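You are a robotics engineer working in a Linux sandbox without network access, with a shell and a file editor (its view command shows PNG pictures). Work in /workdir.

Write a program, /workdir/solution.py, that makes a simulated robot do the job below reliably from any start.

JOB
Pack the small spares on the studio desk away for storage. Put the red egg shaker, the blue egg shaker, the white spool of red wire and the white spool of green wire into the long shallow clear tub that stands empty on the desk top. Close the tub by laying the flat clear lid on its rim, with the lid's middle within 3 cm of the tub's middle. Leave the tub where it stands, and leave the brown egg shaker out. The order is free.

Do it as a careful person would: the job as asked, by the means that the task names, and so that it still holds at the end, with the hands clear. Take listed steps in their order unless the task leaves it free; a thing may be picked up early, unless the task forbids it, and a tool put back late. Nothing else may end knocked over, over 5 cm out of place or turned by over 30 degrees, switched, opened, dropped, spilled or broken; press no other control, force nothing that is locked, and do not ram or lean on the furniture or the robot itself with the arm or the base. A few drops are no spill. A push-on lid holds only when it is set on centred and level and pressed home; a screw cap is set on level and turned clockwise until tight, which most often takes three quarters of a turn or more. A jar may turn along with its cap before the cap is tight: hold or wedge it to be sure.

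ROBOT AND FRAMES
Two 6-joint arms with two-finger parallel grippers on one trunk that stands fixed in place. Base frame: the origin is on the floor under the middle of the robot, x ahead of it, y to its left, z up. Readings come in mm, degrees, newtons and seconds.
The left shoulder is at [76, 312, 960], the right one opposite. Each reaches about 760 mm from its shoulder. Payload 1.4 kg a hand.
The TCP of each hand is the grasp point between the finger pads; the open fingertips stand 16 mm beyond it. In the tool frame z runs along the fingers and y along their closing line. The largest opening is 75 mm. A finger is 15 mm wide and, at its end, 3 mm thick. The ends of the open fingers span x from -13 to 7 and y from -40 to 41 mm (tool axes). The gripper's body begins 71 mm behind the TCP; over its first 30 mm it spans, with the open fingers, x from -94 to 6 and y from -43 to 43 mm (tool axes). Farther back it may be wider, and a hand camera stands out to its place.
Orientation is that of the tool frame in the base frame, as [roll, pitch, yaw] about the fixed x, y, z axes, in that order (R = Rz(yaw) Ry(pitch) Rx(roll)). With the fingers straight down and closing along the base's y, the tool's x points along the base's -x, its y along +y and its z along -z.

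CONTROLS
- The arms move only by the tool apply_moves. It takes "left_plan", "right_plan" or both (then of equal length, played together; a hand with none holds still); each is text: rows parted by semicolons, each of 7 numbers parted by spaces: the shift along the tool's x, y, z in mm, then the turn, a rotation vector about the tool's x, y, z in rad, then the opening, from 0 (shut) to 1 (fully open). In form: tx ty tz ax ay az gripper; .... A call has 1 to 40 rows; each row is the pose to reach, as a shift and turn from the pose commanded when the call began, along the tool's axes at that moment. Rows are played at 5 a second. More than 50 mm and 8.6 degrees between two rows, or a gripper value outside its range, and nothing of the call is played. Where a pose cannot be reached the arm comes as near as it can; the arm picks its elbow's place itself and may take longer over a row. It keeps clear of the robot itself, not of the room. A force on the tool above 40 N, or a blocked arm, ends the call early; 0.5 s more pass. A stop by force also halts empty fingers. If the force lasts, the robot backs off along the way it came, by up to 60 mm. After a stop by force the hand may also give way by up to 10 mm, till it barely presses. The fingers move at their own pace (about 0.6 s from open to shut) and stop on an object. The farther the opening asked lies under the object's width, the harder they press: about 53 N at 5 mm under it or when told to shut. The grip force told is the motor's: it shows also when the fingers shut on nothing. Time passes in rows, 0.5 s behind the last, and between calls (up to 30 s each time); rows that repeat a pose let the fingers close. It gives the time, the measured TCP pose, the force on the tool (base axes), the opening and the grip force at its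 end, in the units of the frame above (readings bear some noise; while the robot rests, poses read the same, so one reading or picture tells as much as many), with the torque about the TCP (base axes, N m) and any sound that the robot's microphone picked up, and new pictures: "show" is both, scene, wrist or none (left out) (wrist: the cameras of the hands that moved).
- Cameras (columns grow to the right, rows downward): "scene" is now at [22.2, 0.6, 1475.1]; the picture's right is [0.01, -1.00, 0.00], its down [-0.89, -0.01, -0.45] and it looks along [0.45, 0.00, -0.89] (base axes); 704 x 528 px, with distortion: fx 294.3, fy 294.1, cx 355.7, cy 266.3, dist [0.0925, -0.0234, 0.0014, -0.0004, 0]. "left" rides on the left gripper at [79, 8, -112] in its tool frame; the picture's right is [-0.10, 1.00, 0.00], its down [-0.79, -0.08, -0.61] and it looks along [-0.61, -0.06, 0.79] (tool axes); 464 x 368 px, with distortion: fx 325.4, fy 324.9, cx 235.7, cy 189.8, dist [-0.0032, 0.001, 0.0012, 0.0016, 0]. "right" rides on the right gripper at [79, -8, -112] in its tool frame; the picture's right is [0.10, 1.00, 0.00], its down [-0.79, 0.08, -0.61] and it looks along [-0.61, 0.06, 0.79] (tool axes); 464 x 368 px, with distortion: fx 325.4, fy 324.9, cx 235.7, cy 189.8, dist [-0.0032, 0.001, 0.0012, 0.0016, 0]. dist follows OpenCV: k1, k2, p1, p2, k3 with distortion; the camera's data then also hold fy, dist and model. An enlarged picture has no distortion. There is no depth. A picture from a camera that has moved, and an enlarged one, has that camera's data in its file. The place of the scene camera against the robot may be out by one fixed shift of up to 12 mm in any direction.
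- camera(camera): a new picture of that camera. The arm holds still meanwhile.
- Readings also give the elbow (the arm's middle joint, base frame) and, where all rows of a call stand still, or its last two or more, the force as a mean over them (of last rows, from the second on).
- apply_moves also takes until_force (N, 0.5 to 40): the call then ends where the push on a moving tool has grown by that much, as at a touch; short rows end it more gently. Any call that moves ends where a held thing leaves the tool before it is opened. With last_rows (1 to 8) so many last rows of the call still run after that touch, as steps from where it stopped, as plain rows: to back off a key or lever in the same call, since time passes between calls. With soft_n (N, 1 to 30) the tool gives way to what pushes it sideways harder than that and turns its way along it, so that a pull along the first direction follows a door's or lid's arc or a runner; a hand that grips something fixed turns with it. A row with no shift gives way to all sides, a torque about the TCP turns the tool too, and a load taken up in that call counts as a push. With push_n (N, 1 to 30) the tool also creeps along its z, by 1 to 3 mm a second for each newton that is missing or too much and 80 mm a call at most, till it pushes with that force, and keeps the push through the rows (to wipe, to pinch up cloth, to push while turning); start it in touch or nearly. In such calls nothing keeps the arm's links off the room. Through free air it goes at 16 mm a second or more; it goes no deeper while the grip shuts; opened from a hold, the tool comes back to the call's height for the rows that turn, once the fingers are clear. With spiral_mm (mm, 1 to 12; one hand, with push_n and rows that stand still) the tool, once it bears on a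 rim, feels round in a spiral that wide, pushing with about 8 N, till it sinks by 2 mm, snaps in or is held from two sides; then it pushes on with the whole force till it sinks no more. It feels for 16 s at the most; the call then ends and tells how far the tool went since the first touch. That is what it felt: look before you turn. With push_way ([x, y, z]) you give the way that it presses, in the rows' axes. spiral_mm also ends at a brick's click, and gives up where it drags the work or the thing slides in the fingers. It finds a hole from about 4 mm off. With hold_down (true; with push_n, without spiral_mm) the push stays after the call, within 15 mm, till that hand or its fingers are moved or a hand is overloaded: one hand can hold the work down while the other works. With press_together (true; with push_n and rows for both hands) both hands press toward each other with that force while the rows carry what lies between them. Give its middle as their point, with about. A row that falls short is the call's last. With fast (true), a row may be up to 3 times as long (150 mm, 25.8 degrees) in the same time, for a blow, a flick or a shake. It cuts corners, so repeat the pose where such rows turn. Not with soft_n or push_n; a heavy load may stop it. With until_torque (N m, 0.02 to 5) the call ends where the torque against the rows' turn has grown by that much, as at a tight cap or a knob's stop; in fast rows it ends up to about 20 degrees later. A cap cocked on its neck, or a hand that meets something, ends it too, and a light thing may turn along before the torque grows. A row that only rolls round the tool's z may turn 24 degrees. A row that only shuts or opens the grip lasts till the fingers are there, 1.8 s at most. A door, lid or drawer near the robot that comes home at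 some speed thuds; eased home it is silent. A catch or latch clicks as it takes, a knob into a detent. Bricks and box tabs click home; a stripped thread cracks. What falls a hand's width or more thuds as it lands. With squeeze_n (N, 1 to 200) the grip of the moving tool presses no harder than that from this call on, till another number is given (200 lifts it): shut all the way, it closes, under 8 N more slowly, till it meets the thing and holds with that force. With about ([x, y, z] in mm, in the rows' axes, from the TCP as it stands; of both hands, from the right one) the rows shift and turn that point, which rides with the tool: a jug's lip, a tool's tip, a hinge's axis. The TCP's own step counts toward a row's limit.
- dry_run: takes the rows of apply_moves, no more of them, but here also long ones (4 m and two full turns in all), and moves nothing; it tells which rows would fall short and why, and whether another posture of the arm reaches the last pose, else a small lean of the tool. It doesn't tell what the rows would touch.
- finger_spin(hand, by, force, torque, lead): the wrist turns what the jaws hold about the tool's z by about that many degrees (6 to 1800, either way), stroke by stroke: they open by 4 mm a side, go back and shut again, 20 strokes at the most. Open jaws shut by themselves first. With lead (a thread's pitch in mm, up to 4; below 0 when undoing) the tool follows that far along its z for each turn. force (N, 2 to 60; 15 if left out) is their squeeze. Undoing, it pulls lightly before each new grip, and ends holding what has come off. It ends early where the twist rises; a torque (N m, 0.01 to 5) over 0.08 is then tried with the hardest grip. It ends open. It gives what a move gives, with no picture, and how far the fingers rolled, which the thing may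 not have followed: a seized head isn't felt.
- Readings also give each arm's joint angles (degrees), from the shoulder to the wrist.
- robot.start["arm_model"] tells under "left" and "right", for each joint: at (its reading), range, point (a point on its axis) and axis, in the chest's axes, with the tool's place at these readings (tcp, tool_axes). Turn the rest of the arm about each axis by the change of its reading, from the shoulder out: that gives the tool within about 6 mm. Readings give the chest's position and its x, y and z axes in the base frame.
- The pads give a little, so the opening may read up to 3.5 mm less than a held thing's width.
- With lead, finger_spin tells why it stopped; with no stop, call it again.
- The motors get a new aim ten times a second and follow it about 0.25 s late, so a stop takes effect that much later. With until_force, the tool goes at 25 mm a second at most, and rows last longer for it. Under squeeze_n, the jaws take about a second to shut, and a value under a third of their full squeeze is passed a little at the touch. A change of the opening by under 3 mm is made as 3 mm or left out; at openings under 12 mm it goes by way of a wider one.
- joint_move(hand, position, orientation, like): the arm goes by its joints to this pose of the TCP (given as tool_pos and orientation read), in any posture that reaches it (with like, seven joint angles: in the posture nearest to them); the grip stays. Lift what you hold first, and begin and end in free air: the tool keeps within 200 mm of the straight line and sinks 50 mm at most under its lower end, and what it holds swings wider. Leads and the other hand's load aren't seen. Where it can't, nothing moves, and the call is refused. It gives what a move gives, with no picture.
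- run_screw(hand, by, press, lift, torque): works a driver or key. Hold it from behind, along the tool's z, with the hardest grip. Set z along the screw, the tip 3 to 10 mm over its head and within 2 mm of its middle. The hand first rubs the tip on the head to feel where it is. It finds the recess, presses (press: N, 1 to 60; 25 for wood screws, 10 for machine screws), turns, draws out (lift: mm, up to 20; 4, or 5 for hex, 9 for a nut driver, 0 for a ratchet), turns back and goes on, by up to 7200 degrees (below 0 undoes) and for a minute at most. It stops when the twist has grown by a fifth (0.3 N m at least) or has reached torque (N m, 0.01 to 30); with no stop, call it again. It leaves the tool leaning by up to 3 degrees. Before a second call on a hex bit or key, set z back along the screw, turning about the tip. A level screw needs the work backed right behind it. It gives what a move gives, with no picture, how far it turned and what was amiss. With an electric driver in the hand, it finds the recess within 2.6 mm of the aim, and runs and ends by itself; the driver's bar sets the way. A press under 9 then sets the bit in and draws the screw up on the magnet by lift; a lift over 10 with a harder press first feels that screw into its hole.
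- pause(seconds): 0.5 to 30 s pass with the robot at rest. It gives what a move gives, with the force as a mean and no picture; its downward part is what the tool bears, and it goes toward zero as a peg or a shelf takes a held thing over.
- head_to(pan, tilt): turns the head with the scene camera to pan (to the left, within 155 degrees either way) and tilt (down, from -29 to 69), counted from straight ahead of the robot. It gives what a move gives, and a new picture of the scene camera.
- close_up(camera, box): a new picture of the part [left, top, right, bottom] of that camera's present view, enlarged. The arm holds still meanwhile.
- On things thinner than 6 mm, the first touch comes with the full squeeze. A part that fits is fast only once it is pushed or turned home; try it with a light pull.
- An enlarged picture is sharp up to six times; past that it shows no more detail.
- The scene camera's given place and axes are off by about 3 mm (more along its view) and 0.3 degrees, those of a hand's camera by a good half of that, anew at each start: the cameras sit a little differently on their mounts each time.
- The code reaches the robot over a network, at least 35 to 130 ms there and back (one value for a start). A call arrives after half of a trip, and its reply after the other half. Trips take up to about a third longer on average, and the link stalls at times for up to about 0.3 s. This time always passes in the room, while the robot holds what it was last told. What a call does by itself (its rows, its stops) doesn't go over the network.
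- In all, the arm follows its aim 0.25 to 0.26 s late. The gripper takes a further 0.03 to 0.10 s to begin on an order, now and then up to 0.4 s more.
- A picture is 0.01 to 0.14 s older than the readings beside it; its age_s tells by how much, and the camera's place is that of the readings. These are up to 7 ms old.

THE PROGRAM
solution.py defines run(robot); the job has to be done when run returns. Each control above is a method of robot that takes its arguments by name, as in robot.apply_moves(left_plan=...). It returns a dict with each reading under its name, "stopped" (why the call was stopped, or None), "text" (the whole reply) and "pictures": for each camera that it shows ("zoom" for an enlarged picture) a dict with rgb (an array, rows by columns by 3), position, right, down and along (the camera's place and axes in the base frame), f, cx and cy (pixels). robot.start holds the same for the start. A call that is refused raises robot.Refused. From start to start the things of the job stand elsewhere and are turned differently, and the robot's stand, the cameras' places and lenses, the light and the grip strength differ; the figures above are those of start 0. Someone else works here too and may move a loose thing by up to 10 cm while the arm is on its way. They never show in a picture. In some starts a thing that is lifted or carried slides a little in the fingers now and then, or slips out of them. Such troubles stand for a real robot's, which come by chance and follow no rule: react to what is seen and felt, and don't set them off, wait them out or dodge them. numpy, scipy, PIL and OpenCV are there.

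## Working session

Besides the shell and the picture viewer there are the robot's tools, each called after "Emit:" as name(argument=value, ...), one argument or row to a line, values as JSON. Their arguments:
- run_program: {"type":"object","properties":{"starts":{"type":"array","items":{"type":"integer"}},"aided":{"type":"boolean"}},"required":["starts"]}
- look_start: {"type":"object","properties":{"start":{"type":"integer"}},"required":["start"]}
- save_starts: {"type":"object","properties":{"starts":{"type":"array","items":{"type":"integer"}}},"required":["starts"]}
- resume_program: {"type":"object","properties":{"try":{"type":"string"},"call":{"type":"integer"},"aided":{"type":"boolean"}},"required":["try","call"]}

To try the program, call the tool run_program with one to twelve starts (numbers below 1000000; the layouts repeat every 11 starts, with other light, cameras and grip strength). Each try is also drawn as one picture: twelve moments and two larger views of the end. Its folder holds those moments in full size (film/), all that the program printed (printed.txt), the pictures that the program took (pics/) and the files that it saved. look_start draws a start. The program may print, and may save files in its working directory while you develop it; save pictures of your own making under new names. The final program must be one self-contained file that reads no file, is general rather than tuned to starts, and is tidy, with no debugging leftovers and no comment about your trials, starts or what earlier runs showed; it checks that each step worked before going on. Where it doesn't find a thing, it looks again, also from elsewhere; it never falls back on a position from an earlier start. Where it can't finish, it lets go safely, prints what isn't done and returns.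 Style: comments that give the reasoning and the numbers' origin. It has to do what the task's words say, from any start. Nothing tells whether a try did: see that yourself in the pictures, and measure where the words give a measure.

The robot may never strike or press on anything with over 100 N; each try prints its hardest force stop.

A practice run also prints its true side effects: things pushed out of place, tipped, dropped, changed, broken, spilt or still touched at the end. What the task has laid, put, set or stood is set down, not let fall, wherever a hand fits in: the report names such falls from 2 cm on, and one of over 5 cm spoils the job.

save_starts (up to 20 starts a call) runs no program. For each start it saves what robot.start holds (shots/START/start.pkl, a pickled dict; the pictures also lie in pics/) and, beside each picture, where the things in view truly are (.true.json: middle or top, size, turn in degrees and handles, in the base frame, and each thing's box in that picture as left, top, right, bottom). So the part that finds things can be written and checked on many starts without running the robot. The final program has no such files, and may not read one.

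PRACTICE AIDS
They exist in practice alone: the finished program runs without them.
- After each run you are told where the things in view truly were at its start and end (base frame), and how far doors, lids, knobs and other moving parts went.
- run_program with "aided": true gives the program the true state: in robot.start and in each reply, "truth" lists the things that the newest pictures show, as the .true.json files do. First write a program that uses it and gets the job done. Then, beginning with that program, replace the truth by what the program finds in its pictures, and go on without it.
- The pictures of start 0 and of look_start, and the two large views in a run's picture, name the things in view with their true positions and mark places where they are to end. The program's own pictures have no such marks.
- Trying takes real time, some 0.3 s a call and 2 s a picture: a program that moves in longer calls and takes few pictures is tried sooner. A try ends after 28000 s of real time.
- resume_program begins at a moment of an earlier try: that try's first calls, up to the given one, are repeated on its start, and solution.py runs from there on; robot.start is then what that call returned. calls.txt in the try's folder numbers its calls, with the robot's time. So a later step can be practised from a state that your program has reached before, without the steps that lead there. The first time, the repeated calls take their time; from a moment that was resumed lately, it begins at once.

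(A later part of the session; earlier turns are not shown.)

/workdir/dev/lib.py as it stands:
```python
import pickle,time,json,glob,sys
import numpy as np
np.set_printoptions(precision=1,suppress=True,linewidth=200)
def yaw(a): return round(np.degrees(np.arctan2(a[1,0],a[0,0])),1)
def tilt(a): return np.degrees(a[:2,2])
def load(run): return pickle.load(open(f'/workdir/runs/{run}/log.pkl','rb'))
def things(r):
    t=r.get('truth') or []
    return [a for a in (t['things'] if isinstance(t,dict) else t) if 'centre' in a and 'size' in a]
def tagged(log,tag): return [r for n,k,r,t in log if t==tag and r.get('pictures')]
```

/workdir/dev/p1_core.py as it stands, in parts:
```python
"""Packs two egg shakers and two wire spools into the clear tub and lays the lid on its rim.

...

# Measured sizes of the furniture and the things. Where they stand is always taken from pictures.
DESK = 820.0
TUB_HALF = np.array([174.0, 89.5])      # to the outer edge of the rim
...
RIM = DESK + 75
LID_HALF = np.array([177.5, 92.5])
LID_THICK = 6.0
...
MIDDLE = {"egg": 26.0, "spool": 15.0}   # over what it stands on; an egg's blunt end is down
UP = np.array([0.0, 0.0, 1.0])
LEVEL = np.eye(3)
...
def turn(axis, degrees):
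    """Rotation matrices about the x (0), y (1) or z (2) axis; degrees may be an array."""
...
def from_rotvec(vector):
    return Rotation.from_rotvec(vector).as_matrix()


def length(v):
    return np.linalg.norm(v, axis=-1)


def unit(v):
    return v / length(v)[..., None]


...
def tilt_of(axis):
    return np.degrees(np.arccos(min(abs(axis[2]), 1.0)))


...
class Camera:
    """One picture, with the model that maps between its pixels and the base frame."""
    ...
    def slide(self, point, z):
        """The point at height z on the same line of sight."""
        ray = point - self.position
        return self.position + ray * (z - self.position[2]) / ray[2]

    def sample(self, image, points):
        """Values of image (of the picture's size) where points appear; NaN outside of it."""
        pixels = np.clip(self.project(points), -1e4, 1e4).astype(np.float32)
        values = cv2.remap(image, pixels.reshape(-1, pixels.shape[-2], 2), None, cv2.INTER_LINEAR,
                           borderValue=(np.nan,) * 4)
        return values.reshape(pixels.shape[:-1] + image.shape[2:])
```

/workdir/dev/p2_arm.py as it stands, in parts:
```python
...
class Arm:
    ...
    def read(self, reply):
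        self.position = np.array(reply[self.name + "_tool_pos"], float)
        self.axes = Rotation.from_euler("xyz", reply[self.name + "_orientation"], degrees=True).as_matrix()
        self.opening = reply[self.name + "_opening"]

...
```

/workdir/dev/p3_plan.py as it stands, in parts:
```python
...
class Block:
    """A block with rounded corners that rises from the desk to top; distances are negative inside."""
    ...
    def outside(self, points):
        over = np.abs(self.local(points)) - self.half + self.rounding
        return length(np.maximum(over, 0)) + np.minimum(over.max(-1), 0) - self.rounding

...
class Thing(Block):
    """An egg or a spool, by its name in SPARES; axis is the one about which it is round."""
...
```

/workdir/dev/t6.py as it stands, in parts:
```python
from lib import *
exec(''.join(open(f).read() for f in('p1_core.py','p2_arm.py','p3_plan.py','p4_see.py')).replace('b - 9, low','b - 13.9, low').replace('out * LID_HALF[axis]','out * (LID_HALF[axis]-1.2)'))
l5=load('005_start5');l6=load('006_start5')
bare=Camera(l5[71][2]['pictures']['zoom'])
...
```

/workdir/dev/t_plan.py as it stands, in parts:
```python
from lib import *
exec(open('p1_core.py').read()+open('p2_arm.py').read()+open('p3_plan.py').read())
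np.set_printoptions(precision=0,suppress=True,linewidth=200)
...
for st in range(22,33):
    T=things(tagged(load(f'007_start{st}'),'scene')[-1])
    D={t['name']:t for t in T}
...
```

```bash
cd /workdir/dev; cat > p4_see.py <<'E'


# ---------------------------------------------------------------- finding things in pictures

Fit = namedtuple("Fit", "share centre axes")  # share: how much of the outline was seen, 0 to 1


def haze(camera):
    """Clear plastic lays a blue-grey veil over what is behind it: more blue, also against the red."""
    return np.dstack([camera.rgb[..., 2], camera.rgb[..., 2] - 0.6 * camera.rgb[..., 0]])


def whiteness(camera):
    return camera.rgb.min(-1, keepdims=True)


def straight_edge(a, b, count, inward):
    return [(*point, *inward, 0) for point in np.linspace(a, b, count)]


def round_edge(radius, count, inward):
    return [(radius * np.cos(a), radius * np.sin(a), 0, -inward * np.cos(a), -inward * np.sin(a), 0)
            for a in np.arange(count) * 2 * np.pi / count]


class Outline:
    """Edge points of a known shape, each with the direction in which all channels of a feature rise.

    contrast is the rise, in grey levels, at which an edge counts in full.
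    """

    def __init__(self, edges, feature, contrast):
        edges = np.array(edges, float)
        self.points, self.inward = edges[:, :3], edges[:, 3:]
        self.feature, self.contrast = feature, contrast

    def sweep(self, camera, centre, axes, span, yaws=(0,), cell=2.0, keep_off=()):
        """The best Fit among all shifts within span, and the given turns, in the shape's own plane."""
        image, gap = self.feature(camera), 1.5 * cell
        half = np.ceil(np.broadcast_to(span, 2) / cell).astype(int)
        pad = int(length(self.points[:, :2]).max() / cell) + 3
        flat = centre + np.dstack(np.meshgrid(*[np.arange(-h - pad, h + pad + 1) * cell for h in half],
                                              indexing="ij")) @ axes[:, :2].T
        planes = {z: np.moveaxis(camera.sample(image, flat + z * axes[:, 2]), -1, 0).copy()
                  for z in set(self.points[:, 2])}
        centres = flat[pad:-pad, pad:-pad]
        allowed = np.ones(centres.shape[:2], bool)
        for block in keep_off:
            allowed &= block.outside(centres) > 0

        def at(point):
            i, j = np.round(point[:2] / cell).astype(int) + pad
            return planes[point[2]][:, i:i + centres.shape[0], j:j + centres.shape[1]]

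        fits = []
        for spin in turn(2, yaws):
            # Capping each point's rise keeps a few bright edges from outvoting a whole faint outline.
            total = allowed * sum(np.fmin(np.fmax((at(p + gap * n) - at(p - gap * n)).min(0), 0), self.contrast)
                                  for p, n in zip(self.points @ spin.T, self.inward @ spin.T))
            peak = np.unravel_index(np.argmax(cv2.GaussianBlur(total, (0, 0), 0.8)), total.shape)
            fits.append(Fit(total[peak] / self.contrast / len(self.points), centres[peak], axes @ spin))
        return max(fits, key=lambda fit: fit.share)

    def refine(self, camera, start, play, windows=(7, 4, 2.5)):
        """Draws a Fit to the nearest edges, which are sought in ever narrower windows.

        play is how far it may be off along and about the shape's own axes; 0 holds that part fixed.
        """
        image, play, change = self.feature(camera), np.array(play, float), np.zeros(6)

        def posed(change):
            step = change * play
            return start.centre + start.axes @ step[:3], start.axes @ from_rotvec(np.radians(step[3:]))

        for window in windows:
            centre, axes = posed(change)
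            points, inward = centre + self.points @ axes.T, self.inward @ axes.T
            along = np.cross(inward, axes[:, 2])
            offsets = np.arange(-window - 1, window + 1.1, 0.25)
            strip = points[:, None] + offsets[:, None] * inward[:, None]
            profile = np.mean([camera.sample(image, strip + s * along[:, None]) for s in (-1.5, 0, 1.5)], axis=0)
            rise = np.nan_to_num((profile[:, 8:] - profile[:, :-8]).min(-1))  # over 2 mm
            seen = rise.max(1) > 0.3 * self.contrast
            if seen.sum() < 8:
                return Fit(0.0, centre, axes)
            # An edge that is seen fixes a plane through the camera, in which its point has to lie.
            edge = points + offsets[4:-4][rise.argmax(1), None] * inward
            normal = unit(np.cross(edge - camera.position, along))[seen]

            def misses(change):
                centre, axes = posed(change)
                return np.r_[((centre + self.points[seen] @ axes.T - camera.position) * normal).sum(1), 0.5 * change]

            result = least_squares(misses, change, loss="cauchy", f_scale=window / 5)
            change = result.x
        return Fit((np.abs(result.fun[:-6]) < 1.0).sum() / len(seen), *posed(change))


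def tub_outline(count):
    """As seen from the robot: the far and the two short sides of the rim, and the foot of the near wall."""
    (a, b), foot = TUB_HALF, DESK - RIM
    return Outline(straight_edge((28 - a, -b, 0), (a - 28, -b, 0), 2 * count, (0, 1))
                   + straight_edge((a, 24 - b, 0), (a, b - 24, 0), count, (-1, 0))
                   + straight_edge((-a, 24 - b, 0), (-a, b - 24, 0), count, (1, 0))
                   + straight_edge((38 - a, b - 14, foot), (a - 38, b - 14, foot), count, (0, -1)), haze, 14)


def lid_outline(count, eye=(0, 0), feature=haze, contrast=14):
    """About the lid's middle, x along it. A side that faces the eye (in those axes) ends at its lower edge."""
    edges = []
    for axis, sign in ((0, 1), (0, -1), (1, 1), (1, -1)):
        out, along = sign * LEVEL[axis], LEVEL[1 - axis] * (LID_HALF[1 - axis] - 6)
        faces_eye = sign * eye[axis] > LID_HALF[axis]
        # The veil fades over the bevelled last millimetre.
        middle = out * (LID_HALF[axis] - 1.2) + UP * LID_THICK * (-0.5 if faces_eye else 0.5)
        edges += straight_edge(middle - along, middle + along, count * (1 + axis), -out[:2])
    return Outline(edges, feature, contrast)


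FLANGE = Outline(round_edge(28.0, 32, 1) + round_edge(7.3, 10, -1), whiteness, 30)  # a spool's top, with its hole


def wire_colour(camera, middle):
    """The colour of the wire under a spool's top flange, on the side that faces the camera."""
    toward = unit((camera.position - middle) * [1, 1, 0])
    points = middle - 3 * UP + 22 * turn(2, np.linspace(-40, 40, 9)) @ toward
    red, green, _ = np.median(np.nan_to_num(camera.sample(camera.rgb, points)), axis=0)
    return "red" if red > 1.12 * green else "green"


def find_spools(camera, centre, span, count, play=(5, 5, 0, 0, 0, 0), axes=LEVEL):
    """Up to count spools with their middles within span of centre: (share, Thing), the clearest first."""
    found = []
    for _ in range(count):
        taken = [Block(thing.centre, 0, (45, 45), 0, 45) for _, thing in found]
        fit = FLANGE.sweep(camera, centre + MIDDLE["spool"] * axes[:, 2], axes, span, cell=1.5, keep_off=taken)
        fit = FLANGE.refine(camera, fit, play, (4, 3, 2))
        if fit.share < 0.6:
            break
        middle = fit.centre - MIDDLE["spool"] * fit.axes[:, 2]
        found.append((fit.share, Thing(wire_colour(camera, middle) + " spool", middle, fit.axes[:, 2])))
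    return found


EGG_RADIUS = 20.8  # half the width of the ellipse that best follows an egg's outline


def egg_tint(camera, colour):
    """How much a pixel is of the egg's colour, whatever its brightness: wood and grey are below 0.1."""
    red, green, blue = np.moveaxis(camera.rgb, -1, 0)
    if colour == "red":  # wood is red, too, but has much more green than blue
        return (red - 2 * green + np.minimum(blue, green + 12)) / (red + 10) - 0.20
    return (blue - red) / (blue + 10) - 0.05


def sight_plane(camera, point):
    sight = unit(point - camera.position)
    across = unit(np.cross(sight, camera.axes[:, 1]))
    return np.array([across, np.cross(sight, across)])


def fit_egg(camera, tint, middle):
    """Fits an ellipse to where the tint drops off, along spokes: (share seen, middle by its width)."""
    angles = np.arange(48) * np.pi / 24
    spokes = np.c_[np.cos(angles), np.sin(angles)]
    terms = np.c_[np.ones(48), np.cos(2 * angles), np.sin(2 * angles), spokes]  # size, stretch, shift
    shape = np.array([EGG_RADIUS + 2, 0, 0])
    for window in (9, 5, 3):
        plane = sight_plane(camera, middle)
        radii = (terms[:, :3] @ shape)[:, None] + np.arange(-window - 1, window + 1.1, 0.25)
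        profile = camera.sample(tint, middle + radii[..., None] * (spokes @ plane)[:, None])
        drop = np.nan_to_num(profile[:, :-8] - profile[:, 8:])
        edge, seen = radii[np.arange(48), drop.argmax(1) + 4], drop.max(1) > 0.04
        if seen.sum() < 20:
            return 0.0, middle
        result = least_squares(lambda v: (terms @ v - edge)[seen], np.r_[shape, 0, 0], loss="cauchy", f_scale=window / 6)
        narrow, wide = result.x[0] + np.hypot(*result.x[1:3]) * np.array([-1, 1])
        if wide > 1.5 * narrow:  # from the side, an egg is 1.3 times as long as wide
            return 0.0, middle
        scale = EGG_RADIUS / narrow
        middle, shape = camera.position + (middle + result.x[3:] @ plane - camera.position) * scale, result.x[:3] * scale
    return (np.abs(result.fun) < 1.2).sum() / 48, middle


def find_egg(camera, colour, plausible):
    """The clearest egg of that colour whose middle passes plausible(): (share, Thing), or None."""
    tint, found = egg_tint(camera, colour), []
    for level in (0.32, 0.2, 0.1):  # behind the tub's wall the colours are paler
        mask = cv2.morphologyEx((tint > level).astype(np.uint8), cv2.MORPH_OPEN, np.ones((5, 5), np.uint8))
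        for contour in cv2.findContours(mask, cv2.RETR_EXTERNAL, cv2.CHAIN_APPROX_NONE)[0]:
            if len(contour) < 30:
                continue
            # A first guess of the distance from the patch's area, as it appears at a distance of 1.
            rays = camera.rays(contour)
            sight = unit(rays.mean(0))
            flat = (rays @ sight_plane(camera, camera.position + sight).T).astype(np.float32)
            guess = camera.position + sight * (EGG_RADIUS + 2) / np.sqrt(cv2.contourArea(flat) / np.pi + 1e-9)
            if plausible(guess, 0.3 * length(guess - camera.position)):
                share, middle = fit_egg(camera, tint, guess)
                if share > 0.55 and plausible(middle, 0.07 * length(middle - camera.position)):
                    found.append((share + level, Thing(colour + " egg", middle)))
    return max(found, key=lambda pair: pair[0], default=None)
E
cat > t7.py <<'E'
from lib import *
exec(''.join(open(f).read() for f in('p1_core.py','p2_arm.py','p3_plan.py','p4_see.py')))
def ondesk(c):
    def ok(p,slack):
        q=c.slide(p,846);return length(p-q)<slack+10 and 380<q[0]<790 and abs(q[1])<620
    return ok
def rep(c,T,y):
    o=''
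    for col in('red','blue'):
        f=find_egg(c,col,ondesk(c))
        if f:
            m=c.slide(f[1].middle,846);e=min((np.array(t['centre']) for t in T if t['name']=='egg shaker'),key=lambda e:length(e-m));o+=f' | {col} {f[0]:.2f} {(m-e)[:2]} {length(f[1].middle-m):.0f}'
    for s,t in find_spools(c,np.array([585,y,835.]),(205,330),3):
        e=min((np.array(a['centre']) for a in T if a['name']=='wire spool'),key=lambda e:length(e-t.middle));o+=f' | {t.name} {s:.2f} {(t.middle-e)[:2]}'
    return o
for st in range(22,33):
    log=load(f'007_start{st}');T=things(tagged(log,'scene')[-1]);t0=time.time()
    print(st,*[rep(Camera(tagged(log,tag)[0]['pictures']['zoom']),T,y) for tag,y in(('left',300),('right',-250))],'%.1f'%(time.time()-t0))
log=load('005_start5')
print(rep(Camera(log[71][2]['pictures']['zoom']),things(log[71][2]),0))
for i,(n,k,r,tag) in enumerate(log):
    for cam in('left','right'):
        if cam not in (r.get('pictures') or {}) or not tag.startswith('p'):continue
        c=Camera(r['pictures'][cam]);tcp=np.array(r[cam+'_tool_pos'])
        T=[t for t in things(r) if t['name'] in('egg shaker','wire spool')]
        if not T: continue
        t=min(T,key=lambda t:length(t['centre']-tcp));e=np.array(t['centre'])
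        if 'egg' in t['name']:
            e[2]-=2;f=find_egg(c,'blue' if cam=='left' else 'red',lambda p,s:length(p-e)<25+s)
        else: f=(find_spools(c,e+[4,4,3],25,1,(5,5,8,5,5,0))+[None])[0]
        print(i,tag,t['name'],'d %.0f'%length(e-tcp),f and (round(f[0],2),f[1].name,f[1].middle-e,round(tilt_of(f[1].axis))))
E
python3 t7.py
```

```text
22  | blue 1.30 [-2.7 -1.5] 10 | red spool 0.83 [-1.8 -1.9]  | red 1.28 [-3.6  2.2] 8 | green spool 0.86 [-2.6  2.1] 0.4
23  | blue 1.32 [-5.9 -2.2] 1 | red spool 0.86 [-6.1 -2.1]  | red 1.15 [-11.8  -0.2] 1 | green spool 0.86 [-10.5  -1.1] 0.4
24  | blue 1.30 [-1.1 -1.4] 8 | red spool 0.86 [-0.4 -1. ]  | red 1.30 [ 0.8 -0.5] 5 | green spool 0.83 [ 2.8 -1.1] 0.4
25  | blue 1.24 [-7.9 -5.1] 16 | red spool 0.90 [-6.3 -4.2]  | red 1.28 [-6.2  1. ] 1 | green spool 0.86 [-5.6  1. ] 0.4
26  | blue 1.30 [-8.6 -1.1] 7 | red spool 0.86 [-7.6  0.5]  | red 1.24 [-5.6  5.2] 7 | green spool 0.86 [-4.9  5.4] 0.4
27  | blue 1.26 [-7.6 -4. ] 7 | red spool 0.86 [-6.8 -3.5]  | red 1.24 [-12.2   2.5] 14 | green spool 0.90 [-13.1   1.8] 0.3
28  | blue 1.32 [-2.7 -3.5] 4 | red spool 0.88 [-2.1 -3.7]  | red 1.32 [-2.3 -1.6] 2 | green spool 0.86 [-1.4 -2. ] 0.4
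29  | blue 1.24 [-2.1 -4. ] 24 | red spool 0.86 [-1.1 -4.7]  | red 1.17 [ 0.7 -0.6] 1 | green spool 0.90 [ 1.2 -0.4] 0.4
30  | blue 1.28 [-3.4  2.5] 7 | red spool 0.83 [-3.1  2.1]  | red 1.30 [-2.   3.4] 1 | green spool 0.86 [-2.2  3.7] 0.4
31  | blue 1.20 [-9.9 -6.6] 28 | red spool 1.00 [-7.9 -7.9]  | red 1.28 [-6.9  5.2] 24 | green spool 1.00 [-9.1  5.1] 0.4
32  | blue 1.17 [-12.8   3.6] 10 | red spool 0.90 [-12.4   2.7]  | red 1.28 [-10.4   8.4] 8 | green spool 1.00 [-10.8   7.9] 0.3
 | red 1.32 [-4.5  4.8] 4 | blue 1.24 [-3.   5.6] 11 | green spool 0.90 [-3.9  5.7] | red spool 0.83 [-3.9  5.6]
11 pick0 egg shaker d 114 (np.float64(1.26), 'red egg', array([1.6, 1.7, 1.3]), 0)
13 pick0 egg shaker d 58 (np.float64(1.11), 'red egg', array([ 0.5,  2.6, -0.4]), 0)
14 pick0 egg shaker d 4 (np.float64(1.11), 'red egg', array([ 1.4,  3.4, -0.6]), 0)
16 pick0 egg shaker d 6 (np.float64(0.99), 'red egg', array([-1.4,  3.7, -1.1]), 0)
17 pick0 egg shaker d 5 (np.float64(1.3), 'red egg', array([3. , 1.2, 0.9]), 0)
20 place0 egg shaker d 6 (np.float64(1.05), 'red egg', array([ 3.7,  5.6, -0.3]), 0)
23 place0 egg shaker d 98 (np.float64(1.32), 'red egg', array([2.4, 2.8, 3.1]), 0)
26 pick1 wire spool d 119 (np.float64(0.95), 'red spool', array([-5.7,  2.4,  2.4]), 3)
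28 pick1 wire spool d 64 (np.float64(0.98), 'red spool', array([-4.5, -0. ,  2.1]), 3)
29 pick1 wire spool d 9 (np.float64(1.0), 'red spool', array([-3.5, -1.3,  2.3]), 3)
31 pick1 wire spool d 6 (np.float64(0.93), 'red spool', array([-3.2, -1.7,  2.5]), 3)
32 pick1 wire spool d 7 (np.float64(0.93), 'red spool', array([-2.6, -0.3,  3.4]), 2)
35 place1 wire spool d 8 (np.float64(0.83), 'red spool', array([-1.7, -1.4,  4.7]), 3)
38 place1 wire spool d 101 (np.float64(1.0), 'red spool', array([-1.3,  3.4,  4.3]), 2)
41 pick2 wire spool d 116 (np.float64(0.79), 'green spool', array([4.4, 1.3, 0.6]), 2)
43 pick2 wire spool d 67 (np.float64(1.0), 'green spool', array([3.4, 2.2, 0.5]), 3)
44 pick2 wire spool d 5 (np.float64(0.88), 'green spool', array([0.4, 3.2, 0.7]), 3)
46 pick2 wire spool d 5 (np.float64(0.93), 'green spool', array([ 2.9,  3. , -0.3]), 4)
47 pick2 wire spool d 5 (np.float64(0.9), 'green spool', array([1.8, 2.2, 0.1]), 3)
50 place2 wire spool d 11 (np.float64(0.79), 'red spool', array([1.6, 8.8, 1.3]), 5)
53 place2 wire spool d 110 (np.float64(0.74), 'green spool', array([4.9, 6.6, 1.8]), 2)
56 pick3 egg shaker d 113 None
58 pick3 egg shaker d 54 (np.float64(1.3), 'blue egg', array([-5.2, -1.1,  2.1]), 0)
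59 pick3 egg shaker d 3 (np.float64(1.13), 'blue egg', array([-1.7, -4.4,  0.4]), 0)
61 pick3 egg shaker d 8 (np.float64(1.13), 'blue egg', array([-3. , -4.1,  0.9]), 0)
62 pick3 egg shaker d 7 (np.float64(1.13), 'blue egg', array([-4.4, -2.2,  0.3]), 0)
65 place3 egg shaker d 6 None
68 place3 egg shaker d 95 None
```

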